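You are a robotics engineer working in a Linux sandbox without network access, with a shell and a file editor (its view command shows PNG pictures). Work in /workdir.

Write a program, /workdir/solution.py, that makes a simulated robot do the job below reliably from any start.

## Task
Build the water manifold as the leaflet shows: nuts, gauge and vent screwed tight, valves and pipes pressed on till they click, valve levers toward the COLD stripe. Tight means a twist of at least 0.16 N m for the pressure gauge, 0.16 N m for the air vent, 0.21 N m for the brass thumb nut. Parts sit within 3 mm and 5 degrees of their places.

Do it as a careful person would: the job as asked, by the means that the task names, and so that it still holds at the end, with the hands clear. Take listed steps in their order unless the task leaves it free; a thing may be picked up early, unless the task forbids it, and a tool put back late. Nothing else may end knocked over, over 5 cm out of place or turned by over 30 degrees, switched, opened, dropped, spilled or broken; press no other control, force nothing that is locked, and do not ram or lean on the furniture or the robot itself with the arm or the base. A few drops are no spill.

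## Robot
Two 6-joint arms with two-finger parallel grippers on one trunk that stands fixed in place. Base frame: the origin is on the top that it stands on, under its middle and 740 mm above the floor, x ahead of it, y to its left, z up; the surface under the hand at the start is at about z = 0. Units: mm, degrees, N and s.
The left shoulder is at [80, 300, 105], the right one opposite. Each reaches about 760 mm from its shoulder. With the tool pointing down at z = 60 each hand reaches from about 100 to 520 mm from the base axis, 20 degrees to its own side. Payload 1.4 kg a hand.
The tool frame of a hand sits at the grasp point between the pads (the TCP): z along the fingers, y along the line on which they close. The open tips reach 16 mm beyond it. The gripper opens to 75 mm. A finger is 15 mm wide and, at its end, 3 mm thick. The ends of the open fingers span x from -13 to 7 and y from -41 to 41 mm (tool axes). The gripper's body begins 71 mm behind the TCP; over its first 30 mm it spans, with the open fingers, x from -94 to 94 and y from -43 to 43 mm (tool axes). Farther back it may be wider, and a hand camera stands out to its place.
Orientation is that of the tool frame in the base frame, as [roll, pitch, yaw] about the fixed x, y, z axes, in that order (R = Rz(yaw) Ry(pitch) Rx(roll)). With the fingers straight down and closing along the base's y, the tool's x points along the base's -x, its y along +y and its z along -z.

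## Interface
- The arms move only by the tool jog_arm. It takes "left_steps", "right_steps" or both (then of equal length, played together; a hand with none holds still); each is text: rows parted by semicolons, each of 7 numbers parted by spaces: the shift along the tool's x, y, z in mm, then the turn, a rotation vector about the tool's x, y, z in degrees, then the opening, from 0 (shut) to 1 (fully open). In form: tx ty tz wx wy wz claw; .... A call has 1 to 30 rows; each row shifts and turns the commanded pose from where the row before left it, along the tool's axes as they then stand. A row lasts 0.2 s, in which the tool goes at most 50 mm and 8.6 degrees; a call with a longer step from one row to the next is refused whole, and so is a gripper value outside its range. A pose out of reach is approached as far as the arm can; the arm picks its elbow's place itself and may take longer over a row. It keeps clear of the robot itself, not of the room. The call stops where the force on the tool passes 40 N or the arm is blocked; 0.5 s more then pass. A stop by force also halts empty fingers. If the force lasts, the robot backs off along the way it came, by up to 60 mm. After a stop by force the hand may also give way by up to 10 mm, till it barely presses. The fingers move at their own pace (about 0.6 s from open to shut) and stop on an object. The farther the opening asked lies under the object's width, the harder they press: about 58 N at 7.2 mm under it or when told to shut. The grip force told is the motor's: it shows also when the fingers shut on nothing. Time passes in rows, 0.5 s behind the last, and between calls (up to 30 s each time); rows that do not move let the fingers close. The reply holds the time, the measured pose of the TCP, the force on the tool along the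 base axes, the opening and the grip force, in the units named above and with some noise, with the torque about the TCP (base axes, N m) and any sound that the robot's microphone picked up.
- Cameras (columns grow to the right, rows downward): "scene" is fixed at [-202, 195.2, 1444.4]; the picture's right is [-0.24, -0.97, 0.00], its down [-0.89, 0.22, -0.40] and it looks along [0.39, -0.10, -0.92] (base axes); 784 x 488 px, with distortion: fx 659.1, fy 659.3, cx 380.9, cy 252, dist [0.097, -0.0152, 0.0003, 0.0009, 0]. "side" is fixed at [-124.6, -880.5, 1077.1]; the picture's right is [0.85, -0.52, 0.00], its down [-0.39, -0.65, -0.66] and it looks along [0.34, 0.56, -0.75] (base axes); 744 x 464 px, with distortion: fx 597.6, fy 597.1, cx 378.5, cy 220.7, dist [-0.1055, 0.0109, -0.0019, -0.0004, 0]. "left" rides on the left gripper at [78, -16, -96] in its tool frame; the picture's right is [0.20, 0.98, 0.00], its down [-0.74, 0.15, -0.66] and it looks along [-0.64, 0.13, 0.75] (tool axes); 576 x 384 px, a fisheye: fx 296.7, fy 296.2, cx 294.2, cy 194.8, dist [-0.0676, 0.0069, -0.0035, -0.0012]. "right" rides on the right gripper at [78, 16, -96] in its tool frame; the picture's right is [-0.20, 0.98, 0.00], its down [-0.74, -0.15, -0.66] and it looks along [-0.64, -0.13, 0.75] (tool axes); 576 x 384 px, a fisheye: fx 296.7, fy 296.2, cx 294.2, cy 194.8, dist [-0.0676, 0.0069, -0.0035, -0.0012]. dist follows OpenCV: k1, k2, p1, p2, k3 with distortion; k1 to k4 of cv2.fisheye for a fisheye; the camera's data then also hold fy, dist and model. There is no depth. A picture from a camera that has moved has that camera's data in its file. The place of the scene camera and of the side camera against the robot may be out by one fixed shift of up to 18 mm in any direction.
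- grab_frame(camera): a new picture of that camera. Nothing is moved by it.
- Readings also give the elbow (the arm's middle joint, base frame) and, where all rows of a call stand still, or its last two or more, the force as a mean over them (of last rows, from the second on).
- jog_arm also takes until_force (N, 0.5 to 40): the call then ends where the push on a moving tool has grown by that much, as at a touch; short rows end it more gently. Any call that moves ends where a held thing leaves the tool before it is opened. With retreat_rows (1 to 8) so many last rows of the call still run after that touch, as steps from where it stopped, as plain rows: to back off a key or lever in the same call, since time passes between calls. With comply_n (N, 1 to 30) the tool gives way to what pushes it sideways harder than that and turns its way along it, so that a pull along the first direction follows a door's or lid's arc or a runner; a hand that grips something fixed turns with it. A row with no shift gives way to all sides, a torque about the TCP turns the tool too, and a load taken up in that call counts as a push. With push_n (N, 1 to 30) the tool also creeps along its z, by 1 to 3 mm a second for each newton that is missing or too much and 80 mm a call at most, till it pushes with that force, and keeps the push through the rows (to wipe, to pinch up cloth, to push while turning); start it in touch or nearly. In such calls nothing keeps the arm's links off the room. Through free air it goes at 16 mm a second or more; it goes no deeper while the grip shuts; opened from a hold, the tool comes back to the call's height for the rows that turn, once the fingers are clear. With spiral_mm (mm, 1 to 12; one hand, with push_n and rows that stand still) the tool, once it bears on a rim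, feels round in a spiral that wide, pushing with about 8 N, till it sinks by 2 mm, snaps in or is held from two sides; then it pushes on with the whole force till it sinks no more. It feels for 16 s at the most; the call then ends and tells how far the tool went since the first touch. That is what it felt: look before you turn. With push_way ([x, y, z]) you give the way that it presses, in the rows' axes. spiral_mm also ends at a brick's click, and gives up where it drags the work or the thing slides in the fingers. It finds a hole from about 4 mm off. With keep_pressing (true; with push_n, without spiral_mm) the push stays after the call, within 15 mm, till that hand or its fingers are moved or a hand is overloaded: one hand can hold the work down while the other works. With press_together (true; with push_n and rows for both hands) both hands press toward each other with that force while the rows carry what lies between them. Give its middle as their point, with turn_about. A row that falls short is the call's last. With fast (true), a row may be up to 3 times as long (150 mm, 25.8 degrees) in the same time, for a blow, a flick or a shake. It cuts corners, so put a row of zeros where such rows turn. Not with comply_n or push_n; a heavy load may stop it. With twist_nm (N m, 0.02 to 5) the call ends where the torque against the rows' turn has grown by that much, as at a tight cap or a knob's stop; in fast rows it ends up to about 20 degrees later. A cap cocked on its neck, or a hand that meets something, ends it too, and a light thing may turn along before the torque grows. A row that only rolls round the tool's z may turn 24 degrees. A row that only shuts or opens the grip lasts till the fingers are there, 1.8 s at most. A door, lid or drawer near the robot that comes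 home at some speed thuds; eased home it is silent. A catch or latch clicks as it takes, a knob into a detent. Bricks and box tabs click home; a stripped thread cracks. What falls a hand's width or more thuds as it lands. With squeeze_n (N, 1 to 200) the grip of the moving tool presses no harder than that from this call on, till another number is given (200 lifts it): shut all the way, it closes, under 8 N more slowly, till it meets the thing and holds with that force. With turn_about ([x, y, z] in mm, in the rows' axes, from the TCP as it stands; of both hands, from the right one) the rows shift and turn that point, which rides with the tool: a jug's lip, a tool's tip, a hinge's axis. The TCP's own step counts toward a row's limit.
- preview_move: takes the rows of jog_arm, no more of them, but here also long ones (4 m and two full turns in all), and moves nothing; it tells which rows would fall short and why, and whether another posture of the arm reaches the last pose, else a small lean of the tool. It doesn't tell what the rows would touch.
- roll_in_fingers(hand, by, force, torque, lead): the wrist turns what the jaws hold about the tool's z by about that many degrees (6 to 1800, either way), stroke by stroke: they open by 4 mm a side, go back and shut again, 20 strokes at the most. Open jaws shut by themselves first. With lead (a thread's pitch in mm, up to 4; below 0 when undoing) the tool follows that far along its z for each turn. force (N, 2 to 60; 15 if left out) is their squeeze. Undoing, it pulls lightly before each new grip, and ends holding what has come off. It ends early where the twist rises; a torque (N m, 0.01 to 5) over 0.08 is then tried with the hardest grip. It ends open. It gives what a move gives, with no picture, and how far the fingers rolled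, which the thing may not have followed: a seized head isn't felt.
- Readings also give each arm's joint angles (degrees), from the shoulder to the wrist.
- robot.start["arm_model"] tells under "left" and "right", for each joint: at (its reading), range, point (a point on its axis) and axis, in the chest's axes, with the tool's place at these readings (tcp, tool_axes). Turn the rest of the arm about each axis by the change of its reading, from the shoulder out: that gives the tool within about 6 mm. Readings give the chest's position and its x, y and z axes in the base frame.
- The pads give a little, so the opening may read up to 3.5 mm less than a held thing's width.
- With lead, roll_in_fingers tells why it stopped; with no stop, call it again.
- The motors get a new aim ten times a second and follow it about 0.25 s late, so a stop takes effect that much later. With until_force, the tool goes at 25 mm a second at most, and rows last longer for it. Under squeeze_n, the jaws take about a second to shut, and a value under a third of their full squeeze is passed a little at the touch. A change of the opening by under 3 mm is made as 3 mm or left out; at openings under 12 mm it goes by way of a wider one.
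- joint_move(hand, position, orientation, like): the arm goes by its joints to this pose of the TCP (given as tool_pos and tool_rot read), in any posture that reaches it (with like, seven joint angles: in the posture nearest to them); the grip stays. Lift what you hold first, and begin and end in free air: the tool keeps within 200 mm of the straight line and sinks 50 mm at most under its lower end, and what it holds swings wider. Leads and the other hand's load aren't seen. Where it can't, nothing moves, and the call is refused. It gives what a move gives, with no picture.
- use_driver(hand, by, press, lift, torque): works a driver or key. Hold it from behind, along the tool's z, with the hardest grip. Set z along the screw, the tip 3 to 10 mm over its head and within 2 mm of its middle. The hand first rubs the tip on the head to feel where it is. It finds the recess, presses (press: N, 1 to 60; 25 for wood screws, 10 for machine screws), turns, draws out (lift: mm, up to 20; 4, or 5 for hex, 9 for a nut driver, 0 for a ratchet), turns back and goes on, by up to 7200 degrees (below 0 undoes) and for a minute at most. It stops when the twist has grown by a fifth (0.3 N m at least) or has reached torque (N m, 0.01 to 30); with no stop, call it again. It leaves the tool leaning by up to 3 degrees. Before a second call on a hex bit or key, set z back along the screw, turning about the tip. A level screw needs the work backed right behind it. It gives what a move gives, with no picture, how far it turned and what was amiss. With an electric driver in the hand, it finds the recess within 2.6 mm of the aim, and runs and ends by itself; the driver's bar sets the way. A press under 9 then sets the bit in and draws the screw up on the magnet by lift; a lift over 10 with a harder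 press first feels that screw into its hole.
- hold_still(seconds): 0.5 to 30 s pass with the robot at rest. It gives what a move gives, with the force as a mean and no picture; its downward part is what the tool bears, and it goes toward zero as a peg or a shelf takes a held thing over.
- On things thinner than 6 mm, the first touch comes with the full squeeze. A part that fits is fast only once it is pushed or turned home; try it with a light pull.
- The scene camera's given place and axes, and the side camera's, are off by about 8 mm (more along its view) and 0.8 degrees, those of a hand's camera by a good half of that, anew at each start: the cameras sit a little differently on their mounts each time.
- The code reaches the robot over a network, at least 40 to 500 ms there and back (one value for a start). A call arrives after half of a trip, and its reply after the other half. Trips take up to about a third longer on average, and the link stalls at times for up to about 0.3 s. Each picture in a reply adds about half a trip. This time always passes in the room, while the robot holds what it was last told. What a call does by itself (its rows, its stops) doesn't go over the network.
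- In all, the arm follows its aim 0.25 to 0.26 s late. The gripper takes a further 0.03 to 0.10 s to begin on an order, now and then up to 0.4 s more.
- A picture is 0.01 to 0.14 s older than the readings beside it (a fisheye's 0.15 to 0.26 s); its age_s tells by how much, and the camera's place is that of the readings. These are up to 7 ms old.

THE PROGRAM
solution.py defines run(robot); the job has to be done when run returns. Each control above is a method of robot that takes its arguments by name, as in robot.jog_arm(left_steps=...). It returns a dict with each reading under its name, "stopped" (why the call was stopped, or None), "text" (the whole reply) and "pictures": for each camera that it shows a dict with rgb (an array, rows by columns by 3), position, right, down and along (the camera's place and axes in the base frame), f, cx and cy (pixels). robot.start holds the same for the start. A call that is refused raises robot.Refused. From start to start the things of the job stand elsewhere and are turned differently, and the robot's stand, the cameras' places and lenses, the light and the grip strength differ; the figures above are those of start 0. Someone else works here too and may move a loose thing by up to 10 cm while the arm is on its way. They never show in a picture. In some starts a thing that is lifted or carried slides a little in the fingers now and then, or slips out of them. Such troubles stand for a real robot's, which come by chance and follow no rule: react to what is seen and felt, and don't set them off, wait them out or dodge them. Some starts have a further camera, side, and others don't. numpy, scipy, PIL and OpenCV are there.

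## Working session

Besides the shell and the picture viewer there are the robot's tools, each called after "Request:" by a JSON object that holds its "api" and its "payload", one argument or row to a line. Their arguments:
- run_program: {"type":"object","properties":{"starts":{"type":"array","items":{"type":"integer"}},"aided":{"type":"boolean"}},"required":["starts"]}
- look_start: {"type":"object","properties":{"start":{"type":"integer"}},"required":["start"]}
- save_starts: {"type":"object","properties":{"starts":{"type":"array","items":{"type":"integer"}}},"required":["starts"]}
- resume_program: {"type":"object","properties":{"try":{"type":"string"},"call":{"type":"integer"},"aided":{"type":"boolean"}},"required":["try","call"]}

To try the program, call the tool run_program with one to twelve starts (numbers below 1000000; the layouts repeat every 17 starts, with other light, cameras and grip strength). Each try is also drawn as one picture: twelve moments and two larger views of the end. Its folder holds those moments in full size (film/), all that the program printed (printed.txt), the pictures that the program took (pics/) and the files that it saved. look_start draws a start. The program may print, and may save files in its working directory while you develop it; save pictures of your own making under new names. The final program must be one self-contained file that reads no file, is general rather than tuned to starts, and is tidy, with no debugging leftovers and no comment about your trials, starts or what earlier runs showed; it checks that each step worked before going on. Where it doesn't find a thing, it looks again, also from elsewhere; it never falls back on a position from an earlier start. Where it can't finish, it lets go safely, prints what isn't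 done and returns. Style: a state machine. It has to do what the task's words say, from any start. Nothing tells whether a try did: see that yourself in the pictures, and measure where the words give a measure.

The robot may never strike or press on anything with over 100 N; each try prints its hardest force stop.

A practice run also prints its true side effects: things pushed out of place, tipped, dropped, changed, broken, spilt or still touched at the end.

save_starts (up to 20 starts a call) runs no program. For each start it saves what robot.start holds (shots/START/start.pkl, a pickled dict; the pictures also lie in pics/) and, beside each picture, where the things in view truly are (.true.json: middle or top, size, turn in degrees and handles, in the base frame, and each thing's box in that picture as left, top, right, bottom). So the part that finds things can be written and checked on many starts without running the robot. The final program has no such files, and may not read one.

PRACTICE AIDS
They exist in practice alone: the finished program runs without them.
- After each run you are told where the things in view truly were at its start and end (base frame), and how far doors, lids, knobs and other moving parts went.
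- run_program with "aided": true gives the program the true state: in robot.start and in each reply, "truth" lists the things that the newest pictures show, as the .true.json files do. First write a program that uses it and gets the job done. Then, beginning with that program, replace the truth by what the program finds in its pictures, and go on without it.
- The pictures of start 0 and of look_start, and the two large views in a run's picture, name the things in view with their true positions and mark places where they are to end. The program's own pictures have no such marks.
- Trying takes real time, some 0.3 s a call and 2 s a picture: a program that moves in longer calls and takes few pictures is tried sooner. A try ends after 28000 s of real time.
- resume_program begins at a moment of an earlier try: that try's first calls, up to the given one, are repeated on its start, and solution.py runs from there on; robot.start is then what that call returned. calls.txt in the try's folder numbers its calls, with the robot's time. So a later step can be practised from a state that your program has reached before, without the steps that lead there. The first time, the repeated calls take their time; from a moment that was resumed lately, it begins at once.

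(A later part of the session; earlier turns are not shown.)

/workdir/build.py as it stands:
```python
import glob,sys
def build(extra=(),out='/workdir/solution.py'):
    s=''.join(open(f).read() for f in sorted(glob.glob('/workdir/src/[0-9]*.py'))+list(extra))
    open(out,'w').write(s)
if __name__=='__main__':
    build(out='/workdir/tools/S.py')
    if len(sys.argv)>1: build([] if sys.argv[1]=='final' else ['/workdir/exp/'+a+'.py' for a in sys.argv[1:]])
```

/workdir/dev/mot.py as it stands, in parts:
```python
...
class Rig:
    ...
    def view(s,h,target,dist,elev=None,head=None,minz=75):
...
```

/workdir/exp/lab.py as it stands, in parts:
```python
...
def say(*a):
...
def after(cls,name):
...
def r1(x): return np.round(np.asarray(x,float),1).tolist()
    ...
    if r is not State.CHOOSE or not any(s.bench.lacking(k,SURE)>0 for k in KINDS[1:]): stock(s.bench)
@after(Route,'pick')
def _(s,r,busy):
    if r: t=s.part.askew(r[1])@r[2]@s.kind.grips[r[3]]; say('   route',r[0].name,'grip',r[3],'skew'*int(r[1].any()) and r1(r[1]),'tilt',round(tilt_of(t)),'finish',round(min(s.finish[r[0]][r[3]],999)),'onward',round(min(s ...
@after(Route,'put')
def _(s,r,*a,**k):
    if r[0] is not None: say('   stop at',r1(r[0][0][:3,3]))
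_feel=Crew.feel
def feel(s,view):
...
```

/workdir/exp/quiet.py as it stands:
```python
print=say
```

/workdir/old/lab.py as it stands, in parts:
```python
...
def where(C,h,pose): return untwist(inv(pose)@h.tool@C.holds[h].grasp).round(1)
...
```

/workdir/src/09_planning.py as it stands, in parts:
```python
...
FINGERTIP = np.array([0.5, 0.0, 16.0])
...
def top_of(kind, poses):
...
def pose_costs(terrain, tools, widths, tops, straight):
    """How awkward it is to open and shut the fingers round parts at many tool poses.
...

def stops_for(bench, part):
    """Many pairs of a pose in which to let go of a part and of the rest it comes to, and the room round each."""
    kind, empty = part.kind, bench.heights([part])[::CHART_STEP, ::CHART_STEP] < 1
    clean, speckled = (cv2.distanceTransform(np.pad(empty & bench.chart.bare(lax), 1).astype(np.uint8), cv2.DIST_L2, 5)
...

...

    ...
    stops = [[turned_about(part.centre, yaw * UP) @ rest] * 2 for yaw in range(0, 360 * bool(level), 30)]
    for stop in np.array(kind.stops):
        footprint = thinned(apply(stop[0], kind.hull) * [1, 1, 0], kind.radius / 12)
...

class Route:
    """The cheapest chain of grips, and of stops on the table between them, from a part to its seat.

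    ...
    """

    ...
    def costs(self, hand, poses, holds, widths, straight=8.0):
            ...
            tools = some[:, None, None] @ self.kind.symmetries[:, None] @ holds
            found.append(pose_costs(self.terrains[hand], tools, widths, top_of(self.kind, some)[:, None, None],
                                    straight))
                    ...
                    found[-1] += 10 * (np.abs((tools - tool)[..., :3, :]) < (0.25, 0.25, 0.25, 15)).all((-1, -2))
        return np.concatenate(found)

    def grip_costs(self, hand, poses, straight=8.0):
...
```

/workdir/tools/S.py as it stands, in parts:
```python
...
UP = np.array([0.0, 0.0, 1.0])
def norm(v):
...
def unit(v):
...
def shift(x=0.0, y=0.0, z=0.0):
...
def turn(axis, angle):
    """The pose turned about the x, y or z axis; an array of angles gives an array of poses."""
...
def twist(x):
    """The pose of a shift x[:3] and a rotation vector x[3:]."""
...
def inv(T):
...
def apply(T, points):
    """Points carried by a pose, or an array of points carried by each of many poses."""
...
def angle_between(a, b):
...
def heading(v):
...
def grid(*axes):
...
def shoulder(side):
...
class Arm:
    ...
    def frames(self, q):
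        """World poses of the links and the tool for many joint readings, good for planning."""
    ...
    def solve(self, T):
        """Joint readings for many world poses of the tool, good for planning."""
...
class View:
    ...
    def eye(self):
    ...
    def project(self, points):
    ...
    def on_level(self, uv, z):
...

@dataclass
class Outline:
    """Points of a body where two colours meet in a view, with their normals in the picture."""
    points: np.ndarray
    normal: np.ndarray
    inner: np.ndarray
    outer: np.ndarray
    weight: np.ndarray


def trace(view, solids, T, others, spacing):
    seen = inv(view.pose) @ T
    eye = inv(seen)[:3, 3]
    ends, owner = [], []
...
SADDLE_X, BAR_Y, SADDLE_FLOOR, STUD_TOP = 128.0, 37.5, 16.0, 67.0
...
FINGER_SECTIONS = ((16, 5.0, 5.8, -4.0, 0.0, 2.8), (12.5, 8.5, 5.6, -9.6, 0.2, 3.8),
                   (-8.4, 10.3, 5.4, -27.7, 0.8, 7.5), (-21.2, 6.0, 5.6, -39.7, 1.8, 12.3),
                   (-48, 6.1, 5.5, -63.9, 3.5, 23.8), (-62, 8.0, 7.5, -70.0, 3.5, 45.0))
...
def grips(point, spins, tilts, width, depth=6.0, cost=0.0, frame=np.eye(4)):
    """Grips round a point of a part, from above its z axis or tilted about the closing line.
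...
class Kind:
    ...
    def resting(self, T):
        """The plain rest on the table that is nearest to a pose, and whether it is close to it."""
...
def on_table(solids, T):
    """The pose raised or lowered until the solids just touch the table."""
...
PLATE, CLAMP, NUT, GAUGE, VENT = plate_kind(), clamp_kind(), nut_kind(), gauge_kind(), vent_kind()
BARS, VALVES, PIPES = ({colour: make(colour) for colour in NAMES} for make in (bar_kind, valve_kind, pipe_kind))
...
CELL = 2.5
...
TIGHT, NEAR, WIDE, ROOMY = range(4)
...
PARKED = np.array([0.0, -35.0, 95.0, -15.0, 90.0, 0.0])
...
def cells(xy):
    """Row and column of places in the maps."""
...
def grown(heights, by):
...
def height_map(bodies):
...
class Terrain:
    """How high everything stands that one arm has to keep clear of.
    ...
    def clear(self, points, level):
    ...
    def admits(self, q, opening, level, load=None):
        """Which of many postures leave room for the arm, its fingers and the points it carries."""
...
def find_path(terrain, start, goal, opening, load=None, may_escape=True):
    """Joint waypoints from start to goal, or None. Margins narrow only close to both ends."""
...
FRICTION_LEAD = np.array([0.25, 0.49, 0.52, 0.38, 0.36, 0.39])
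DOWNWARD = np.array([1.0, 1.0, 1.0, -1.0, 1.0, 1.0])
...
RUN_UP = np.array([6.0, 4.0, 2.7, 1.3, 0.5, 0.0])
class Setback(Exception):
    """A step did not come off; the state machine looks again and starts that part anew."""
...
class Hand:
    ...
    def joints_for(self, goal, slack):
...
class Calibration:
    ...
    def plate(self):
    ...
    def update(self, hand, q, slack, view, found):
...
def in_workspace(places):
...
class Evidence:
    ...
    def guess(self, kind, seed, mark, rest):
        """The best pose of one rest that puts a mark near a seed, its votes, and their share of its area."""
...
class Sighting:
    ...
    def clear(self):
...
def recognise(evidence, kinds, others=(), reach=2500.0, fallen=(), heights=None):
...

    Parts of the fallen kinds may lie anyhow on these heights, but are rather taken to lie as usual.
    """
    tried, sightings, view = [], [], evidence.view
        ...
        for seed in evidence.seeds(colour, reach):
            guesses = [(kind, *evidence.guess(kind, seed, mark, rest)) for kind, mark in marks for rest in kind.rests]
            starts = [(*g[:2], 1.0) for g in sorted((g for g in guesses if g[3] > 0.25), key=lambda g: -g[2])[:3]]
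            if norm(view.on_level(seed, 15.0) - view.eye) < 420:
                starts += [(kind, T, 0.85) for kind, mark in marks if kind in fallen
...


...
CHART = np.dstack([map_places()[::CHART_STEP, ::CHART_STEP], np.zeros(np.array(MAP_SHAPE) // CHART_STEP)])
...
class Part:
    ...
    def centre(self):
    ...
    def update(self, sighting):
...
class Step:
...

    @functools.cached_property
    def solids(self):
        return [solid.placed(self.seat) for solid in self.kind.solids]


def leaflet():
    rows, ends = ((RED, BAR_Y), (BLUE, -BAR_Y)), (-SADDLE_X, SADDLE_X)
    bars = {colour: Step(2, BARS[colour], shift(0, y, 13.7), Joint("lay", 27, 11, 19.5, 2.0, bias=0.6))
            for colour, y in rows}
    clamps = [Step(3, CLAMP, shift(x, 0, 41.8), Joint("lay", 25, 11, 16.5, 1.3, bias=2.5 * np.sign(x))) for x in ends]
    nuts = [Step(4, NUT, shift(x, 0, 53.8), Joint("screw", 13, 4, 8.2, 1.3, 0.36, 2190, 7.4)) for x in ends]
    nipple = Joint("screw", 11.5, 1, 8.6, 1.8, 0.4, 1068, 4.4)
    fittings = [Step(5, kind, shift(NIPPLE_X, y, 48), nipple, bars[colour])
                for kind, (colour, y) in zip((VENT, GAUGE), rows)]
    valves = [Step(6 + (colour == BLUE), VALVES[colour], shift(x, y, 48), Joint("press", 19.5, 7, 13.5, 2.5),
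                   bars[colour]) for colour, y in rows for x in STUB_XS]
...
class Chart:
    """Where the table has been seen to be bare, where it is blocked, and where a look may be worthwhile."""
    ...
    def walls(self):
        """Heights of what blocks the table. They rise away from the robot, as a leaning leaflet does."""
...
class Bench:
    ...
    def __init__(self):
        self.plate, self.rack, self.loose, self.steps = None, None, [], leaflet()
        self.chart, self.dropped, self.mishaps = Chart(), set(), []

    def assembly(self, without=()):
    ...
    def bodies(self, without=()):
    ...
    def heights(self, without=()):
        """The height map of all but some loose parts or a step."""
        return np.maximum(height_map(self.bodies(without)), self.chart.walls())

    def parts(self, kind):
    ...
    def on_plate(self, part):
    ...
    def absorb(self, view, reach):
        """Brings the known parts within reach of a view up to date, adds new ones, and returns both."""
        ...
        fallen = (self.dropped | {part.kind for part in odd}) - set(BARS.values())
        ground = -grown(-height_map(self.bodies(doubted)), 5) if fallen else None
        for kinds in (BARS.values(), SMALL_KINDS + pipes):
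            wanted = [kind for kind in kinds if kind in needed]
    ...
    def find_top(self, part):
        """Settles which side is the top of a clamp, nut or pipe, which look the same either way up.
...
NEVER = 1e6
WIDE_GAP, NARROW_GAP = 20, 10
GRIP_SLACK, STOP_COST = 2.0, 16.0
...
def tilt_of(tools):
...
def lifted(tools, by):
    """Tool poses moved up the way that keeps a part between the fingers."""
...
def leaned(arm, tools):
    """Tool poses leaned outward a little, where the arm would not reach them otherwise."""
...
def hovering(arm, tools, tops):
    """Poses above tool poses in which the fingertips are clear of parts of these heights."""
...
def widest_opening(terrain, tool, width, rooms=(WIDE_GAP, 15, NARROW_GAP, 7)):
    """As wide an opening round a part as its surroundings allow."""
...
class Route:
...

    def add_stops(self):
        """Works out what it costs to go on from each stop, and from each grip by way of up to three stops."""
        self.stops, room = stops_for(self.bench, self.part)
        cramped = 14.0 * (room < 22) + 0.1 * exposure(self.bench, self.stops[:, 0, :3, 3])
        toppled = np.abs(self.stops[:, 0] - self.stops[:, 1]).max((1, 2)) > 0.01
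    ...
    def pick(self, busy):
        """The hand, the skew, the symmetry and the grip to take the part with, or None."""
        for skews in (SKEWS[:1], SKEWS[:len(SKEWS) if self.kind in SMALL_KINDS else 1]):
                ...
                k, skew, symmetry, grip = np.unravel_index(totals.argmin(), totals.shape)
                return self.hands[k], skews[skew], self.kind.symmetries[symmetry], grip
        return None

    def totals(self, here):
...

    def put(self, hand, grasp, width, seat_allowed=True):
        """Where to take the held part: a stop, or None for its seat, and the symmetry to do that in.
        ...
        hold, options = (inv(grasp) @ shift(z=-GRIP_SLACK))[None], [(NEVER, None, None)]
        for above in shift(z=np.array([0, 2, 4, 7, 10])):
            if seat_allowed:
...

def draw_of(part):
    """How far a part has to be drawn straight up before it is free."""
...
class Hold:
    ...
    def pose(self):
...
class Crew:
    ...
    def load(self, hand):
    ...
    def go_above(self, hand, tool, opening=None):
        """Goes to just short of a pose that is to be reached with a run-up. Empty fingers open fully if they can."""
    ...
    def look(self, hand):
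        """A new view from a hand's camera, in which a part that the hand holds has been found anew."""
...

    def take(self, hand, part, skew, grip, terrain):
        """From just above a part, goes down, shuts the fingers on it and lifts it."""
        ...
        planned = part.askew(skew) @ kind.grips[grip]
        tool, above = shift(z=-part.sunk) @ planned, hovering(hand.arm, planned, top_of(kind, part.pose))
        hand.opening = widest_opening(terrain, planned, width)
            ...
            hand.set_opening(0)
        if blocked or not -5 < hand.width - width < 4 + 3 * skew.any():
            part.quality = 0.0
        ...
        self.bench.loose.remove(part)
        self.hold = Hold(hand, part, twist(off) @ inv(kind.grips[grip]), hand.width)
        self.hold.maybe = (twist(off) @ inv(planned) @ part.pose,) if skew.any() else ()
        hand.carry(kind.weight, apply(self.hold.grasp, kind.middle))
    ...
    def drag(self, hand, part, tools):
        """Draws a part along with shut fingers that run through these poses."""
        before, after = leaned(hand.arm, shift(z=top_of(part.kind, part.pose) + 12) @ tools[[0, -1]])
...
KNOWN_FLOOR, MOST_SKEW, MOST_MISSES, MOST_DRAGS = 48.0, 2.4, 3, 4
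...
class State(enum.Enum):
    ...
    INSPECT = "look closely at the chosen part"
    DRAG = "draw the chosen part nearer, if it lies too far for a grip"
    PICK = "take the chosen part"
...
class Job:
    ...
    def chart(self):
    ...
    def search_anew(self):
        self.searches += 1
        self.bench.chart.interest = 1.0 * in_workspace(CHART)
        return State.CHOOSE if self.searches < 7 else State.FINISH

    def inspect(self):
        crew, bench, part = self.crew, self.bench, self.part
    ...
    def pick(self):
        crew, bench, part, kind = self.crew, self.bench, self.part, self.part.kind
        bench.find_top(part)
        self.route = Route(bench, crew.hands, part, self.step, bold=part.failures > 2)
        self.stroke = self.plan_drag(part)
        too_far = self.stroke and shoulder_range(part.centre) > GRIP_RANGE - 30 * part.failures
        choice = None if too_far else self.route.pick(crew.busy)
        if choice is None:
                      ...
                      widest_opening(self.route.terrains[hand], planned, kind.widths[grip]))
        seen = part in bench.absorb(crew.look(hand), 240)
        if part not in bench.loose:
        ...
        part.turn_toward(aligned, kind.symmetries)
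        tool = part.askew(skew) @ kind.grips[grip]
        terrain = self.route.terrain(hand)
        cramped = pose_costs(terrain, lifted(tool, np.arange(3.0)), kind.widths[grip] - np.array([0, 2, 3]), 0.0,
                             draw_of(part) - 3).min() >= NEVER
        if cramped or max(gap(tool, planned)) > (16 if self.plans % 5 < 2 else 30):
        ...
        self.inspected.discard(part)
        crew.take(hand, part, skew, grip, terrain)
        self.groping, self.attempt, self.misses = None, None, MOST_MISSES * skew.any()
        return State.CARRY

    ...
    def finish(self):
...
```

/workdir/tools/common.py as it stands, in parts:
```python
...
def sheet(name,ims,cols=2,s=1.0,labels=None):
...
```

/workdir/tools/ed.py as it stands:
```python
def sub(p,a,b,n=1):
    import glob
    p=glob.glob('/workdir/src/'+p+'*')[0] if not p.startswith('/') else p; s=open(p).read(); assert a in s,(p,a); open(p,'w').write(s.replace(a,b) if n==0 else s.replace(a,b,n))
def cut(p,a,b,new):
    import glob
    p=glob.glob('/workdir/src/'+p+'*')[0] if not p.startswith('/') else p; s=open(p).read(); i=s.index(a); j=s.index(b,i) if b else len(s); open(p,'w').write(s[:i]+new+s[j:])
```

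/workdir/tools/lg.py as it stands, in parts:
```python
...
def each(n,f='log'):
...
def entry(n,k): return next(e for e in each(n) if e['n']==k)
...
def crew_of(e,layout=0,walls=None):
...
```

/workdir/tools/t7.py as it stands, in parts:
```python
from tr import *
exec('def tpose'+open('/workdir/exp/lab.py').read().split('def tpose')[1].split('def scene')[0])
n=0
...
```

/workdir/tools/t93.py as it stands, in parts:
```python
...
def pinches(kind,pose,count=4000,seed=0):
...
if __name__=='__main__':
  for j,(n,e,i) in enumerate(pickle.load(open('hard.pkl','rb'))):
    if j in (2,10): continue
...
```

```bash
cd /workdir; grep -h "END cpu" runs/019*/say.txt | head -12; PYTHONPATH=tools python - <<'E'
from ed import *
sub('09','''def stops_for(bench, part):
    """Many pairs of a pose in which to let go of a part and of the rest it comes to, and the room round each."""
''','''def pinches(kind, pose, seed, count=3000):
    """Makeshift grips on any two spots of a part that face apart: tool poses, widths, and how unsafe they are."""
    chance, points = np.random.default_rng(seed), apply(pose, kind.skin.points)
    normals = kind.skin.normals @ pose[:3, :3].T
    spots = chance.choice(np.flatnonzero(np.abs(normals[:, 2]) < 0.75), count)
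    closing = unit(normals[spots] + chance.normal(0, 0.12, (count, 3)))
    tools = (shift(*points[spots].T) @ turn("z", heading(closing) - 90) @ turn("x", angle_between(closing, -UP) - 90)
             @ turn("y", chance.uniform(125, 235, count))
             @ shift(chance.uniform(-3, 4, count), 0, chance.uniform(-13, -2, count)))
    x, y, z = np.moveaxis(apply(inv(tools), points), -1, 0)
    levels, fronts, _, backs, *_ = np.array(FINGER_SECTIONS)[::-1].T
    between = (z < FINGERTIP[2]) & (x < np.interp(z, levels, fronts)) & (x > np.interp(z, levels, backs))
    touches = []
    for out in (np.where(between, s * y, -1e3) for s in (-1, 1)):
        weights = np.exp((out - out.max(1)[:, None]) / 0.6)
        touches.append([out.max(1), np.average(x, 1, weights), np.average(z, 1, weights)])
    one, other = np.array(touches)
    widths, askew, depth = one[0] + other[0], norm((one - other)[1:].T), FINGERTIP[2] - np.maximum(one, other)[2]
    tools = tools @ shift(y=(other - one)[0] / 2)
    ok = ((np.abs(widths - 35) < 27) & (askew < 2 + 0.12 * widths) & (depth > 3)
          & (apply(tools, [FINGERTIP])[:, 0, 2] > points[:, 2].min() - 4))
    costs = askew + 12 * np.exp((3 - depth) / 2.5) + 0.15 * norm(tools[:, :3, 3] - apply(pose, kind.middle))
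    return tools[ok], widths[ok].round(), costs[ok]


def stops_for(bench, part, stances):
    """Many pairs of a pose in which to let go of a part and of the rest it comes to, and the room round each.

    The stances are such pairs at the table's origin.
    """
''')
sub('09','for stop in np.array(kind.stops):','for stop in np.array(stances):')
sub('09','''class Route:
''','''@dataclass
class Plan:
    """A hand and its hold on a part, in one of the part's equal frames. A makeshift only serves to get it clear."""
    hand: Hand
    symmetry: np.ndarray
    hold: np.ndarray
    width: float
    skew: np.ndarray
    makeshift: bool


class Route:
''')
cut('09','''            found.append(pose_costs(self.terrains[hand], tools''','''        return np.concatenate(found)
''','''            found.append(self.tool_costs(hand, tools, widths, top_of(self.kind, some)[:, None, None], straight))
''')
E
grep -n "def cut" -A8 tools/ed.py; sed -n '/^class Route/,/^def drag_stroke/p' src/09_planning.py | head -40
```

```text
[1946] END cpu 117 MB 205 pics 187
[1771] END cpu 96 MB 205 pics 170
[2301] END cpu 118 MB 205 pics 209
[1887] END cpu 96 MB 206 pics 158
[2358] END cpu 121 MB 211 pics 201
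[1834] END cpu 104 MB 205 pics 165
[1796] END cpu 83 MB 206 pics 163
[1965] END cpu 103 MB 211 pics 179
[2096] END cpu 101 MB 205 pics 181
[2171] END cpu 123 MB 205 pics 200
[1998] END cpu 103 MB 205 pics 178
[2262] END cpu 107 MB 216 pics 185
4:def cut(p,a,b,new):
5-    import glob
6-    p=glob.glob('/workdir/src/'+p+'*')[0] if not p.startswith('/') else p; s=open(p).read(); i=s.index(a); j=s.index(b,i) if b else len(s); open(p,'w').write(s[:i]+new+s[j:])
class Route:
    """The cheapest chain of grips, and of stops on the table between them, from a part to its seat.

    A bold route pays no heed to small parts that lie in the fingers' way, and may brush other things.
    """

    def __init__(self, bench, hands, part, step, bold=False):
        self.bench, self.hands, self.part, self.kind, self.step = bench, hands, part, part.kind, step
        self.bold = bold
        self.terrains = {hand: self.terrain(hand) for hand in hands}
        self.seat = bench.plate @ step.seat
        self.finish = {hand: self.seat_costs(hand, self.kind.grips, self.kind.widths).min(0)
                       + self.kind.grip_costs / 2 for hand in hands}
        self.onward, self.stops = dict(self.finish), None

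    def terrain(self, hand):
        ignored = [part for part in self.bench.loose if part is self.part or self.bold and part.kind in SMALL_KINDS]
        return Terrain((self.bench.heights(ignored) - 4 * self.bold).clip(0), hand.arm, 0.0)

    def costs(self, hand, poses, holds, widths, straight=8.0):
        """For each pose of the part, each of its symmetries and each hold: how awkward that hold is there."""
        found = [np.zeros((0, len(self.kind.symmetries), len(holds)))]
        batch = max(1, 12000 // (len(self.kind.symmetries) * len(holds)))
        for some in (poses[first:first + batch] for first in range(0, len(poses), batch)):
            tools = some[:, None, None] @ self.kind.symmetries[:, None] @ holds
            found.append(self.tool_costs(hand, tools, widths, top_of(self.kind, some)[:, None, None], straight))
        return np.concatenate(found)

    def grip_costs(self, hand, poses, straight=8.0):
        return self.costs(hand, poses, self.kind.grips, self.kind.widths, straight) + self.kind.grip_costs / 2

    def seat_costs(self, hand, holds, widths, above=np.eye(4)):
        costs = self.costs(hand, (above @ self.seat)[None], holds, widths, self.step.joint.entry + 6)[0]
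        tilts = tilt_of(self.seat @ self.kind.symmetries[:, None] @ holds)
        if self.step.joint.way == "screw":
            return np.max([np.roll(costs, k, 0) for k in range(3)], 0) + 0.9 * tilts
        if self.step.joint.way == "press":
            return costs + (0.25 if self.kind.round else 2.0) * np.maximum(tilts - 15, 0)
        return costs
```

```bash
cd /workdir; PYTHONPATH=tools python - <<'E'
from ed import *
sub('09','''    def grip_costs(self, hand, poses, straight=8.0):''','''    def tool_costs(self, hand, tools, widths, tops, straight):
        """How awkward tool poses are, the more so where something has gone amiss before."""
        costs = pose_costs(self.terrains[hand], tools, widths, tops, straight)
        for failed, tool in self.bench.mishaps:
            same_spot = norm(apply(tools - tool, [FINGERTIP])[..., 0, :]) < 10
            costs += 8 * (same_spot & (np.abs(tools[..., :3, 1] @ tool[:3, 1]) > 0.95))
            if failed is hand:
                costs += 10 * (np.abs((tools - tool)[..., :3, :]) < (0.25, 0.25, 0.25, 15)).all((-1, -2))
        return costs

    def grip_costs(self, hand, poses, straight=8.0):''')
sub('09','''    def add_stops(self):
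        """Works out what it costs to go on from each stop, and from each grip by way of up to three stops."""
        self.stops, room = stops_for(self.bench, self.part)
''','''    def add_stops(self, stances=None):
        """Works out what it costs to go on from each stop, and from each grip by way of up to three stops."""
        self.stops, room = stops_for(self.bench, self.part, stances or self.kind.stops)
''')
sub('09','''        """The hand, the skew, the symmetry and the grip to take the part with, or None."""''','''        """The plan for taking the part with one of its proper grips, or None."""''')
sub('09','''                return self.hands[k], skews[skew], self.kind.symmetries[symmetry], grip
        return None
''','''                return Plan(self.hands[k], self.kind.symmetries[symmetry], self.kind.grips[grip],
                            self.kind.widths[grip], skews[skew], skew > 0)
        return None
''')
cut('09','''    def put(self, hand, grasp, width''','''        for above in shift(z=np.array([0, 2, 4, 7, 10])):''','''    def pinch(self):
        """The plan for taking a part that lies badly in any way at all, or None. The fingers may have to brush by."""
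        part, top = self.part, top_of(self.kind, self.part.pose)
        tools, widths, unsafe = pinches(self.kind, part.pose, part.failures)
        for self.bench.leeway, narrower in ((0.0, 0), (0.0, 3), (CELL, 3)):
            self.terrains = {hand: self.terrain(hand) for hand in self.hands}
            costs = unsafe + [np.maximum(*(self.tool_costs(hand, tools, widths - less, top, draw_of(part))
                                           for less in (narrower, NARROW_GAP - 2))) for hand in self.hands]
            if (costs < NEVER).sum() > 3 * (self.bench.leeway == 0):
                k, best = np.unravel_index(costs.argmin(), costs.shape)
                return Plan(self.hands[k], np.eye(4), inv(part.pose) @ tools[best], widths[best], 0 * UP, True)
        return None

    def put(self, hand, grasp, width, seat_allowed=True):
        """Where to take the held part: a stop, or None for its seat, and the symmetry to do that in.

        If it cannot be laid down in a proper way, it is laid down as it hangs. With no place for it at all,
        the symmetry is None too.
        """
        hold = (inv(grasp) @ shift(z=-GRIP_SLACK))[None]
        stop, symmetry = self.best_place(hand, hold, width, seat_allowed)
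        if symmetry is None:
            hanging = hand.tool @ grasp
            stance = on_table(self.kind.solids, shift(*-apply(hanging, self.kind.middle)) @ hanging)
            self.add_stops([(stance, self.kind.resting(stance)[0])])
            stop, symmetry = self.best_place(hand, hold, width, seat_allowed)
        return stop, symmetry

    def best_place(self, hand, hold, width, seat_allowed):
        """A part that sits deeper in the fingers than was meant is let go a little above the table."""
        options = [(NEVER, None, None)]
''')
sub('08','''        self.chart, self.dropped, self.mishaps = Chart(), set(), []
''','''        self.chart, self.dropped, self.mishaps, self.leeway = Chart(), set(), [], 0.0
''')
sub('08','''        """The height map of all but some loose parts or a step."""
        return np.maximum(height_map(self.bodies(without)), self.chart.walls())
''','''        """The height map of all but some loose parts or a step, in which things are slimmer by the leeway."""
        return np.maximum(-grown(-height_map(self.bodies(without)), self.leeway), self.chart.walls())
''')
sub('08','''        ground = -grown(-height_map(self.bodies(doubted)), 5) if fallen else None
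''','''        ground = -grown(-height_map(self.bodies(doubted)), 5)
''')
sub('07','''    Parts of the fallen kinds may lie anyhow on these heights, but are rather taken to lie as usual.
''','''    Parts of the fallen kinds may lie anyhow on these heights, but are rather taken to lie as usual,
    on the table or on the plate.
''')
sub('07','''            guesses = [(kind, *evidence.guess(kind, seed, mark, rest)) for kind, mark in marks for rest in kind.rests]
''','''            place = view.on_level(seed, 15.0)
            ground = shift(z=0.0 if heights is None else PLATE_TOP * (heights[cells(place[:2])] == PLATE_TOP))
            guesses = [(kind, *evidence.guess(kind, seed, mark, ground @ rest))
                       for kind, mark in marks for rest in kind.rests]
''')
sub('07','if norm(view.on_level(seed, 15.0) - view.eye) < 420:','if norm(place - view.eye) < 420:')
cut('10','''    def take(self, hand, part, skew, grip, terrain):''','''        tool, above = shift(z=-part.sunk)''','''    def take(self, part, plan, terrain):
        """From just above a part, goes down, shuts the fingers on it and lifts it."""
        kind, hand, width = part.kind, plan.hand, plan.width
        planned = part.askew(plan.skew) @ plan.hold
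''')
sub('10','4 + 3 * skew.any():','4 + 3 * plan.makeshift:')
sub('10','twist(off) @ inv(kind.grips[grip]), hand.width)','twist(off) @ inv(plan.hold), hand.width)')
sub('10','if skew.any() else ()','if plan.skew.any() else ()')
cut('12','''        choice = None if too_far else''','''        seen = part in bench.absorb(crew.look(hand), 240)''','''        plan = None if too_far else self.route.pick(crew.busy)
        if plan is None and part not in self.inspected:
            return State.INSPECT
        if plan is None and self.stroke:
            return State.DRAG
        if plan is None and kind.radius < 100 and (part.failures > 3 or bench.on_plate(part)):
            plan = self.route.pinch()
        if plan is None:
            raise Setback(f"there is no way to grip the {kind.name}")
        hand, aligned = plan.hand, part.pose @ plan.symmetry
        planned = part.askew(plan.skew) @ plan.symmetry @ plan.hold
        self.attempt = hand, planned
        crew.go_above(hand, hovering(hand.arm, planned, top_of(kind, part.pose)),
                      widest_opening(self.route.terrains[hand], planned, plan.width))
''')
sub('12','''        tool = part.askew(skew) @ kind.grips[grip]
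        terrain = self.route.terrain(hand)
        cramped = pose_costs(terrain, lifted(tool, np.arange(3.0)), kind.widths[grip] - np.array([0, 2, 3]), 0.0,
''','''        tool, terrain = part.askew(plan.skew) @ plan.hold, self.route.terrain(hand)
        cramped = pose_costs(terrain, lifted(tool, np.arange(3.0)), plan.width - np.array([0, 2, 3]), 0.0,
''')
sub('12','''        crew.take(hand, part, skew, grip, terrain)
        self.groping, self.attempt, self.misses = None, None, MOST_MISSES * skew.any()
''','''        crew.take(part, plan, terrain)
        self.groping, self.attempt, self.misses = None, None, MOST_MISSES * plan.makeshift
''')
sub('12','''        bench.find_top(part)
''','''        bench.find_top(part)
        bench.leeway = 0.0
''')
sub('12','''        self.bench.chart.interest = 1.0 * in_workspace(CHART)
''','''        self.bench.chart.interest = 1.0 * in_workspace(CHART)
        if self.step is not None:
            self.bench.dropped.add(self.step.kind)
''')
E
grep -n "SADDLE_X, BAR_Y" src/04_parts.py; python - <<'E'
import sys; sys.path.insert(0,'/workdir/tools')
import S
for k in S.SMALL_KINDS+list(S.PIPES.values()): print(k.name,len(k.skin.points))
E
```

```text
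6:SADDLE_X, BAR_Y, SADDLE_FLOOR, STUD_TOP = 128.0, 37.5, 16.0, 67.0
clamp 347
nut 489
gauge 879
vent 759
red valve 713
blue valve 713
red pipe 317
blue pipe 317
```

```bash
cd /workdir; PYTHONPATH=tools python - <<'E'
from ed import *
sub('04','SADDLE_X, BAR_Y, SADDLE_FLOOR, STUD_TOP = 128.0, 37.5, 16.0, 67.0','PLATE_TOP, SADDLE_X, BAR_Y, SADDLE_FLOOR, STUD_TOP = 6.0, 128.0, 37.5, 16.0, 67.0')
sub('07','''            ground = shift(z=0.0 if heights is None else PLATE_TOP * (heights[cells(place[:2])] == PLATE_TOP))
            guesses = [(kind, *evidence.guess(kind, seed, mark, ground @ rest))
''','''            on_plate = heights is not None and abs(heights[cells(place[:2])] - PLATE_TOP) < 1
            guesses = [(kind, *evidence.guess(kind, seed, mark, shift(z=PLATE_TOP * on_plate) @ rest))
''')
cut('09','''        for self.bench.leeway, narrower in''','''    def put(self, hand''','''        for leeway, narrower, fewest in ((0.0, 0, 4), (0.0, 3, 4), (CELL, 3, 1)):
            self.bench.leeway = leeway
            self.terrains = {hand: self.terrain(hand) for hand in self.hands}
            costs = unsafe + [np.maximum(*(self.tool_costs(hand, tools, widths - less, top, draw_of(part))
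                                           for less in (narrower, NARROW_GAP - 2))) for hand in self.hands]
            if (costs < NEVER).sum() >= fewest:
                k, best = np.unravel_index(costs.argmin(), costs.shape)
                return Plan(self.hands[k], np.eye(4), inv(part.pose) @ tools[best], widths[best], 0 * UP, True)
        return None

''')
cut('/workdir/exp/lab.py',"@after(Route,'pick')","@after(Route,'put')","""@after(Route,'pick')
def _(s,r,busy):
    if r: t=s.part.askew(r.skew)@r.symmetry@r.hold; g=int(np.abs(s.kind.grips-r.hold).sum((1,2)).argmin()); say('   route',r.hand.name,'grip',g,'skew'*int(r.skew.any()) and r1(r.skew),'tilt',round(tilt_of(t)),'finish',round(min(s.finish[r.hand][g],999)),'onward',round(min(s.onward[r.hand][g],999)))
@after(Route,'pinch')
def _(s,r):
    say('   pinch',r and (r.hand.name,'w',float(r.width),'tilt',round(tilt_of(s.part.pose@r.hold)),'at',r1((s.part.pose@r.hold)[:3,3]),'leeway',s.bench.leeway))
""")
E
python build.py; cat > tools/t94.py <<'E'
from lg import *
import pickle,time,resource
for j,(n,e,i) in enumerate(pickle.load(open('hard.pkl','rb'))):
    if j in (2,10): continue
    C=crew_of(e,n if isinstance(n,int) else int(n)); B=C.bench; B.loose=[p for k,p in enumerate(B.loose) if k==i or p.hole or p.quality>.55 and not (p.kind in (CLAMP,VENT) and B.on_plate(p))]
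    part=next(p for p in B.loose if np.allclose(p.pose,e['loose'][i][1])); step=next(s for s in B.steps if s.kind is part.kind and not s.placed)
    out=[]
    for f in (0,1,3):
        part.failures=f; B.leeway=0.; t0=time.time(); R=Route(B,C.hands,part,step,f>2); plan=R.pinch(); t1=time.time()-t0
        if plan is None: out.append('none'); continue
        tool=part.pose@plan.hold; h=plan.hand; above=hovering(h.arm,tool,top_of(part.kind,part.pose)); op=widest_opening(R.terrains[h],tool,plan.width)
        q=h.joints_for(above,-1.0)-DOWNWARD*FRICTION_LEAD*RUN_UP[0]; path=find_path(C.terrain(h),PARKED,q,op)
        h.q=h.joints_for(above,0.); B.loose.remove(part); stop,sym=R.put(h,inv(plan.hold),plan.width,False); B.loose.append(part)
        out.append(f"{h.name} w{plan.width:.0f}/{op} t{tilt_of(tool):.0f} lee{B.leeway} path {path is not None} stop {stop is not None and ('stays' if np.allclose(*stop) else 'falls')} {t1:.1f}/{time.time()-t0:.1f}s")
    print(j,n,part.kind.name,' | '.join(out))
print(resource.getrusage(0).ru_maxrss//1024)
E
cd tools; python t94.py
```

```text
0 300 blue valve none | none | none
1 301 gauge left w22/42 t38 lee0.0 path True stop falls 0.8/2.9s | left w22/42 t11 lee0.0 path True stop falls 0.5/1.9s | left w22/42 t16 lee0.0 path True stop falls 0.4/1.9s
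3 303 blue pipe right w16/36 t6 lee0.0 path True stop stays 0.3/1.4s | left w16/36 t3 lee0.0 path True stop stays 0.2/1.5s | left w16/36 t15 lee0.0 path True stop stays 0.4/2.2s
4 303 blue pipe none | none | right w56/75 t9 lee0.0 path True stop falls 0.3/2.1s
5 303 blue valve right w55/75 t19 lee0.0 path True stop falls 0.7/3.7s | right w55/75 t22 lee0.0 path True stop falls 0.7/3.8s | right w55/75 t14 lee0.0 path True stop falls 0.7/3.9s
6 303 blue valve right w25/32 t17 lee2.5 path True stop stays 1.0/3.2s | right w25/35 t26 lee2.5 path True stop falls 1.0/3.2s | right w25/32 t9 lee2.5 path True stop stays 0.9/2.8s
7 306 blue valve none | left w55/75 t25 lee2.5 path True stop stays 0.7/2.3s | left w54/74 t34 lee2.5 path True stop stays 0.9/2.6s
8 307 blue pipe none | none | left w16/26 t15 lee2.5 path True stop stays 0.5/1.8s
9 307 blue pipe left w33/53 t30 lee2.5 path True stop stays 0.4/1.9s | left w16/26 t31 lee2.5 path True stop falls 0.4/1.9s | right w16/36 t8 lee2.5 path True stop stays 0.4/1.9s
11 309 red valve right w55/75 t12 lee0.0 path True stop falls 0.6/3.1s | right w59/75 t5 lee0.0 path True stop falls 0.5/3.1s | right w24/44 t1 lee0.0 path True stop falls 0.5/3.2s
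12 311 blue pipe none | none | none
13 311 red valve none | none | left w25/32 t8 lee2.5 path True stop stays 0.6/2.2s
284
```

```bash
cd /workdir; PYTHONPATH=tools python - <<'E'
from ed import *
cut('09','def pinches(','def stops_for(','''def pinches(kind, pose, chance, count=2000):
    """Makeshift grips on any two spots of a part that face apart: tool poses, widths, and how unsafe they are."""
    points, normals = apply(pose, kind.skin.points), kind.skin.normals @ pose[:3, :3].T
    spots = chance.choice(np.flatnonzero(np.abs(normals[:, 2]) < 0.75), count)
    closing = unit(normals[spots] + chance.normal(0, 0.12, (count, 3)))
    tools = (shift(*points[spots].T) @ turn("z", heading(closing) - 90) @ turn("x", angle_between(closing, -UP) - 90)
             @ turn("y", chance.uniform(125, 235, count))
             @ shift(chance.uniform(-3, 4, count), 0, chance.uniform(-13, -2, count)))
    x, y, z = np.moveaxis(apply(inv(tools), points), -1, 0)
    levels, fronts, _, backs, *_ = np.array(FINGER_SECTIONS)[::-1].T
    between = (z < FINGERTIP[2]) & (x < np.interp(z, levels, fronts)) & (x > np.interp(z, levels, backs))
    touches = []
    for s in (-1, 1):
        out = np.where(between, s * y, -1e3)
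        weights = np.exp((out - out.max(1)[:, None]) / 0.6)
        facing = (s * tools[:, :3, 1] @ normals.T * (weights > 0.2)).max(1)
        touches.append([out.max(1), np.average(x, 1, weights), np.average(z, 1, weights), facing])
    one, other = np.array(touches)
    widths, askew, depth = one[0] + other[0], norm((one - other)[1:3].T), FINGERTIP[2] - np.maximum(one, other)[2]
    tools = tools @ shift(y=(other - one)[0] / 2)
    ok = ((np.abs(widths - 35) < 27) & (askew < 2 + 0.12 * widths) & (depth > 3) & (np.minimum(one, other)[3] > 0.85)
          & (apply(tools, [FINGERTIP])[:, 0, 2] > points[:, 2].min() - 4))
    costs = askew + 12 * np.exp((3 - depth) / 2.5) + 0.15 * norm(tools[:, :3, 3] - apply(pose, kind.middle))
    return tools[ok], widths[ok].round(), costs[ok]


''')
sub('09','''        part, top = self.part, top_of(self.kind, self.part.pose)
        tools, widths, unsafe = pinches(self.kind, part.pose, part.failures)
''','''        part, top, chance = self.part, top_of(self.kind, self.part.pose), np.random.default_rng(self.part.failures)
        tools, widths, unsafe = map(np.concatenate, zip(*(pinches(self.kind, part.pose, chance) for _ in range(8))))
''')
sub('09','((0.0, 0, 4), (0.0, 3, 4), (CELL, 3, 1))','((0.0, 0, 10), (0.0, 3, 10), (CELL, 3, 1))')
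E
python build.py; cd tools; python t94.py
```

```text
0 300 blue valve none | none | none
1 301 gauge right w40/60 t21 lee0.0 path True stop falls 2.3/3.7s | left w22/42 t17 lee0.0 path True stop falls 2.1/3.5s | right w40/60 t28 lee0.0 path True stop falls 2.0/3.5s
3 303 blue pipe left w15/35 t6 lee0.0 path True stop falls 0.8/1.8s | right w15/35 t4 lee0.0 path True stop falls 0.7/1.9s | right w16/36 t15 lee0.0 path True stop stays 1.0/2.8s
4 303 blue pipe none | none | right w16/36 t8 lee2.5 path True stop falls 1.4/3.1s
5 303 blue valve right w55/75 t12 lee0.0 path True stop falls 1.6/3.4s | right w55/75 t5 lee0.0 path True stop falls 1.5/3.3s | right w55/75 t26 lee0.0 path True stop falls 1.6/3.4s
6 303 blue valve right w25/45 t27 lee2.5 path True stop falls 1.9/3.2s | right w25/32 t23 lee2.5 path True stop stays 1.9/3.5s | left w12/32 t47 lee2.5 path True stop stays 2.8/4.6s
7 306 blue valve left w56/75 t32 lee2.5 path True stop stays 2.6/4.5s | left w55/75 t24 lee2.5 path True stop stays 2.5/4.4s | left w55/75 t24 lee2.5 path True stop stays 2.6/4.7s
8 307 blue pipe left w16/23 t6 lee2.5 path True stop stays 1.3/3.0s | left w16/23 t9 lee2.5 path True stop stays 1.1/2.3s | left w16/26 t4 lee2.5 path True stop falls 0.9/2.0s
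9 307 blue pipe none | none | left w16/36 t44 lee0.0 path True stop stays 0.9/2.5s
11 309 red valve right w59/75 t6 lee0.0 path True stop falls 2.5/6.1s | right w55/75 t5 lee0.0 path True stop falls 2.4/5.1s | right w59/75 t17 lee0.0 path True stop falls 1.8/4.6s
12 311 blue pipe none | none | left w16/23 t4 lee2.5 path True stop stays 1.1/2.8s
13 311 red valve none | none | left w25/32 t4 lee2.5 path True stop falls 2.7/5.2s
240
```

```bash
cd /workdir/tools; cat > t95.py <<'E'
from lg import *
import pickle
ims=[]
for j,(n,e,i) in enumerate(pickle.load(open('hard.pkl','rb'))):
    if j not in (0,6,7,13): continue
    C=crew_of(e,n); B=C.bench; part=B.loose[i]; P=inv(B.plate)@part.pose
    print(j,n,e['n'],part.kind.name,'centre',apply(P,part.kind.middle).round(1),'axis',P[:3,2].round(2),'lever',(-P[:3,1]).round(2),[k for k,s in enumerate(B.steps) if s.placed],B.plate[:2,3].round(),round(heading(B.plate[:3,0])))
    f=entry(f'020_start{n}',e['n']-1); v=vw(f); c=part.centre; u=v.project(c); d=norm(c-v.eye); h=int(110*297/d)
    im=cv2.getRectSubPix(gam(v.rgb),(2*h,2*h),tuple(map(float,u))); ims.append(cv2.resize(im,(400,400),interpolation=cv2.INTER_CUBIC))
sheet('a',ims,4,1,['0','6','7','13'])
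E
python t95.py
```

```text
0 300 79 blue valve centre [-52.    6.9  24.4] axis [ 1. -0. -0.] lever [0.   0.63 0.77] [0, 1, 8] [353. 177.] -16
6 303 133 blue valve centre [-57.5  -0.4  38.4] axis [-0.05 -0.62 -0.78] lever [ 0.32 -0.75  0.58] [0, 1, 10, 12, 18] [297. -16.] 2
7 306 109 blue valve centre [-42.5  -5.4  19. ] axis [1.   0.02 0.06] lever [-0.01  1.   -0.09] [0, 1, 9] [319.  36.] -92
13 311 99 red valve centre [-27.6  -3.3  20.5] axis [-1.    0.06  0.01] lever [-0.06 -0.95 -0.32] [0, 1, 12, 18] [382. 116.] -66
```

View /workdir/v/a.png

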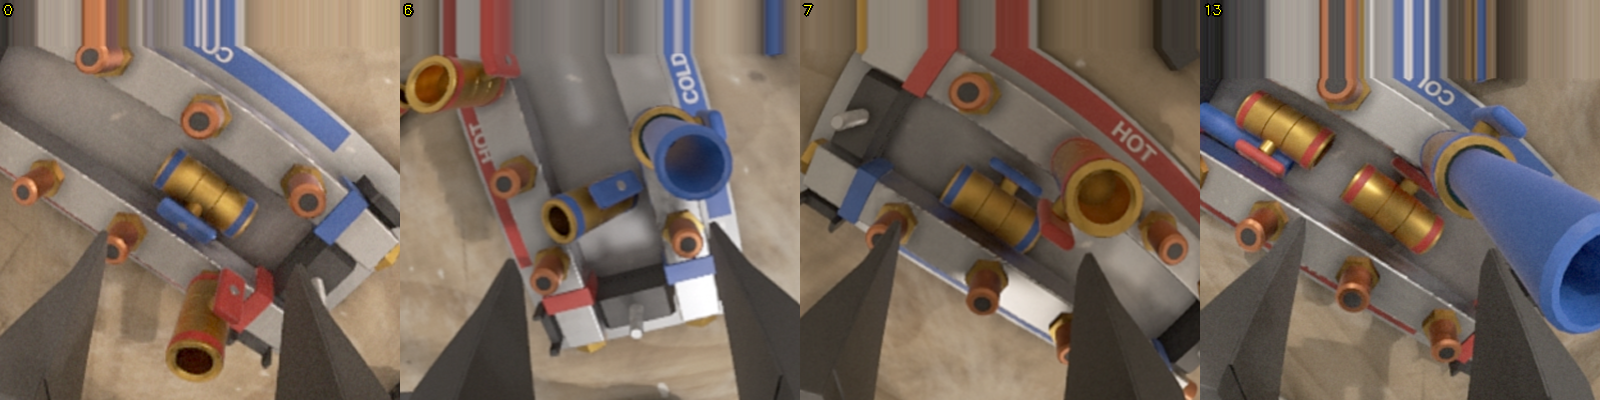

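```bash
cd /workdir; PYTHONPATH=tools python - <<'E'
from ed import *
sub('09','''def draw_of(part):''','''def shove_stroke(bench, arm, part, grips, widths):
    """Tool poses in which shut fingers push a part on the plate to where most of these grips fit, or None."""
    way, behind, aside, pitch, roll, spin = grid(range(8), (8, 14), (-6, 0, 6), (-25, 0, 25), (-20, 0, 20), range(4)).T
    way, runs, heights = way.astype(int), np.arange(0, 71, 10), bench.heights([part])
    frames = shift(*part.centre[:2]) @ turn("z", heading(bench.plate[:3, 0]) + 45 * np.arange(8))
    tips = shift(apply(inv(frames) @ part.pose, part.kind.hull)[way, :, 0].min(-1) - behind, aside,
                 max(part.centre[2] - 6, 10))
    starts = tips @ turn("x", roll) @ turn("y", 180 + pitch) @ turn("z", 90 * spin) @ shift(*-FINGERTIP)
    tools = frames[way, None] @ shift(runs) @ starts[:, None]
    terrain, q = Terrain(heights, arm, 0.0), arm.solve(tools)
    free = terrain.admits(q.reshape(-1, 6), 0, TIGHT).reshape(q.shape[:2]) & (q[..., 2] > 25)
    free[:, 0] &= Terrain(bench.heights(), arm, 0.0).admits(q[:, 0], 0, TIGHT)
    moves = frames[:, None] @ shift((runs - 10).clip(0)) @ inv(frames)[:, None]
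    points = apply(moves @ part.pose, part.kind.hull)
    free &= (-grown(-heights, 5)[cells(points[..., :2])] < points[..., 2] + 6).all(-1)[way]
    fitting = (pose_costs(terrain, moves[:, :, None] @ grips, widths, 0.0, 8.0) < NEVER).sum(-1) * (runs > 10)
    merits = np.cumprod(free, 1) * np.sqrt(fitting[way]) / (60 + runs + (np.abs([aside, pitch, roll]).sum(0))[:, None])
    best, last = np.unravel_index(merits.argmax(), merits.shape)
    return tools[best, :last + 1] if merits.max() > 0 else None


def draw_of(part):''')
sub('09','''        part, top, chance = self.part, top_of(self.kind, self.part.pose), np.random.default_rng(self.part.failures)
        tools, widths, unsafe = map(np.concatenate, zip(*(pinches(self.kind, part.pose, chance) for _ in range(8))))
''','''        part, top, (tools, widths, unsafe) = self.part, top_of(self.kind, self.part.pose), self.pinches
''')
sub('09','''    def pinch(self):
''','''    @functools.cached_property
    def pinches(self):
        chance = np.random.default_rng(self.part.failures)
        return [*map(np.concatenate, zip(*(pinches(self.kind, self.part.pose, chance) for _ in range(8))))]

    def shove(self):
        """The hand, the part and the tool poses for pushing it to where it can be pinched, or None."""
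        for hand in sorted(self.hands, key=lambda hand: norm(self.part.centre - shoulder(hand.side))):
            tools = shove_stroke(self.bench, hand.arm, self.part, *(each[:300] for each in self.pinches[:2]))
            if tools is not None:
                return hand, self.part, tools
        return None

    def pinch(self):
''')
cut('12','''        if plan is None and self.stroke:''','''        hand, aligned =''','''        if plan is None and not self.stroke and kind.radius < 100 and (part.failures > 3 or bench.on_plate(part)):
            plan = self.route.pinch()
            if plan is None and bench.on_plate(part) and self.drags < MOST_DRAGS:
                self.stroke = self.route.shove()
        if plan is None:
            if self.stroke:
                return State.DRAG
            raise Setback(f"there is no way to grip the {kind.name}")
''')
sub('12','DRAG = "draw the chosen part nearer, if it lies too far for a grip"','DRAG = "slide the chosen part along, if it lies too far or too hemmed in for a grip"')
sub('10','"""Draws a part along with shut fingers','"""Slides a part along with shut fingers')
E
python build.py; cd tools; python - <<'E'
import re
s=open('t94.py').read()
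s=s.replace("if plan is None: out.append('none'); continue","""if plan is None:
            t0=time.time(); st=R.shove() if B.on_plate(part) else None
            out.append('none, shove '+(str(st and (st[0].name,(B.plate[:3,:3].T@(st[2][-1]-st[2][0])[:3,3]).round().tolist(),round(tilt_of(st[2][0])),find_path(C.terrain(st[0]),PARKED,st[0].joints_for(leaned(st[0].arm,shift(z=top_of(part.kind,part.pose)+12)@st[2][0]),0.),0) is not None)))+f' {time.time()-t0:.1f}s'); continue""").replace('(0,1,3)','(0,1)')
open('t94.py','w').write(s)
E
python t94.py
```

```text
0 300 blue valve none, shove None 0.6s | none, shove None 0.5s
1 301 gauge right w40/60 t21 lee0.0 path True stop falls 2.5/4.6s | left w22/42 t17 lee0.0 path True stop falls 2.6/4.8s
3 303 blue pipe left w15/35 t6 lee0.0 path True stop falls 1.0/2.1s | right w15/35 t4 lee0.0 path True stop falls 0.8/2.0s
4 303 blue pipe none, shove None 0.0s | none, shove None 0.0s
5 303 blue valve right w55/75 t12 lee0.0 path True stop falls 2.0/4.5s | right w55/75 t5 lee0.0 path True stop falls 1.4/3.3s
6 303 blue valve right w25/45 t27 lee2.5 path True stop falls 1.8/3.4s | right w25/32 t23 lee2.5 path True stop stays 1.9/3.2s
7 306 blue valve left w56/75 t32 lee2.5 path True stop stays 3.1/5.5s | left w55/75 t24 lee2.5 path True stop stays 2.7/4.7s
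8 307 blue pipe left w16/23 t6 lee2.5 path True stop stays 1.3/2.9s | left w16/23 t9 lee2.5 path True stop stays 1.2/3.1s
9 307 blue pipe none, shove ('left', [-14.0, 14.0, 0.0], 0, True) 0.7s | none, shove ('right', [-0.0, 20.0, 0.0], 0, True) 0.2s
11 309 red valve right w59/75 t6 lee0.0 path True stop falls 1.9/4.6s | right w55/75 t5 lee0.0 path True stop falls 1.8/3.8s
12 311 blue pipe none, shove None 0.6s | none, shove None 0.5s
13 311 red valve none, shove None 0.5s | none, shove None 0.5s
251
```

```bash
cd /workdir/tools; cat > t96.py <<'E'
from lg import *
import pickle,inspect,S
src=inspect.getsource(S.shove_stroke).replace("    free[:, 0] &=","    D['a']=free.copy()\n    free[:, 0] &=").replace("    moves =","    D['b']=free.copy()\n    moves =").replace("    best, last =","    D.update(locals())\n    best, last =")
D={}; S.D=D; exec(src,S.__dict__)
for j,(n,e,i) in enumerate(pickle.load(open('hard.pkl','rb'))):
    if j not in (0,12,13): continue
    C=crew_of(e,n); B=C.bench; B.loose=[p for k,p in enumerate(B.loose) if k==i or p.hole or p.quality>.55 and not (p.kind in (CLAMP,VENT) and B.on_plate(p))]
    part=next(p for p in B.loose if np.allclose(p.pose,e['loose'][i][1])); step=next(s for s in B.steps if s.kind is part.kind and not s.placed)
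    R=Route(B,C.hands,part,step); print(j,len(R.pinches[0]),[(p.kind.name,apply(inv(B.plate),p.centre).round().tolist()) for p in B.loose if B.on_plate(p)])
    for h in C.hands:
        S.shove_stroke(B,h.arm,part,R.pinches[0][:300],R.pinches[1][:300]); w=D['way']
        for k in (0,4): print(h.name,k,'a',np.cumprod(D['a'],1)[w==k].sum(0),'b',np.cumprod(D['b'],1)[w==k].sum(0),'c',np.cumprod(D['free'],1)[w==k].sum(0),'fit',D['fitting'][k])
E
python t96.py
```

```text
0 4423 [('blue valve', [-52.0, 7.0, 24.0])]
left 0 a [2 0 0 0 0 0 0 0] b [1 0 0 0 0 0 0 0] c [1 0 0 0 0 0 0 0] fit [0 0 0 0 2 0 0 1]
left 4 a [20 13  5  4  4  2  0  0] b [6 5 3 2 2 2 0 0] c [6 5 3 2 2 2 0 0] fit [0 0 0 0 0 0 0 0]
right 0 a [2 0 0 0 0 0 0 0] b [1 0 0 0 0 0 0 0] c [1 0 0 0 0 0 0 0] fit [0 0 0 0 0 0 0 0]
right 4 a [9 6 2 0 0 0 0 0] b [2 1 1 0 0 0 0 0] c [2 1 1 0 0 0 0 0] fit [0 0 0 0 0 0 0 0]
12 2838 [('blue pipe', [71.0, 3.0, 8.0])]
left 0 a [6 4 4 4 4 2 0 0] b [0 0 0 0 0 0 0 0] c [0 0 0 0 0 0 0 0] fit [0 0 0 0 0 0 0 0]
left 4 a [0 0 0 0 0 0 0 0] b [0 0 0 0 0 0 0 0] c [0 0 0 0 0 0 0 0] fit [0 0 0 0 0 0 0 0]
right 0 a [6 4 4 4 4 2 0 0] b [0 0 0 0 0 0 0 0] c [0 0 0 0 0 0 0 0] fit [0 0 0 0 0 0 0 0]
right 4 a [0 0 0 0 0 0 0 0] b [0 0 0 0 0 0 0 0] c [0 0 0 0 0 0 0 0] fit [0 0 0 0 0 0 0 0]
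13 5580 [('blue pipe', [2.0, -67.0, 8.0]), ('blue pipe', [82.0, 18.0, 8.0]), ('red valve', [-28.0, -3.0, 21.0])]
left 0 a [2 0 0 0 0 0 0 0] b [2 0 0 0 0 0 0 0] c [2 0 0 0 0 0 0 0] fit [0 0 0 0 0 0 2 1]
left 4 a [6 4 2 0 0 0 0 0] b [4 2 2 0 0 0 0 0] c [4 2 2 0 0 0 0 0] fit [0 0 0 0 1 1 0 0]
right 0 a [0 0 0 0 0 0 0 0] b [0 0 0 0 0 0 0 0] c [0 0 0 0 0 0 0 0] fit [0 0 0 0 0 0 0 0]
right 4 a [5 4 1 0 0 0 0 0] b [3 2 1 0 0 0 0 0] c [3 2 1 0 0 0 0 0] fit [0 0 0 0 0 0 0 0]
```

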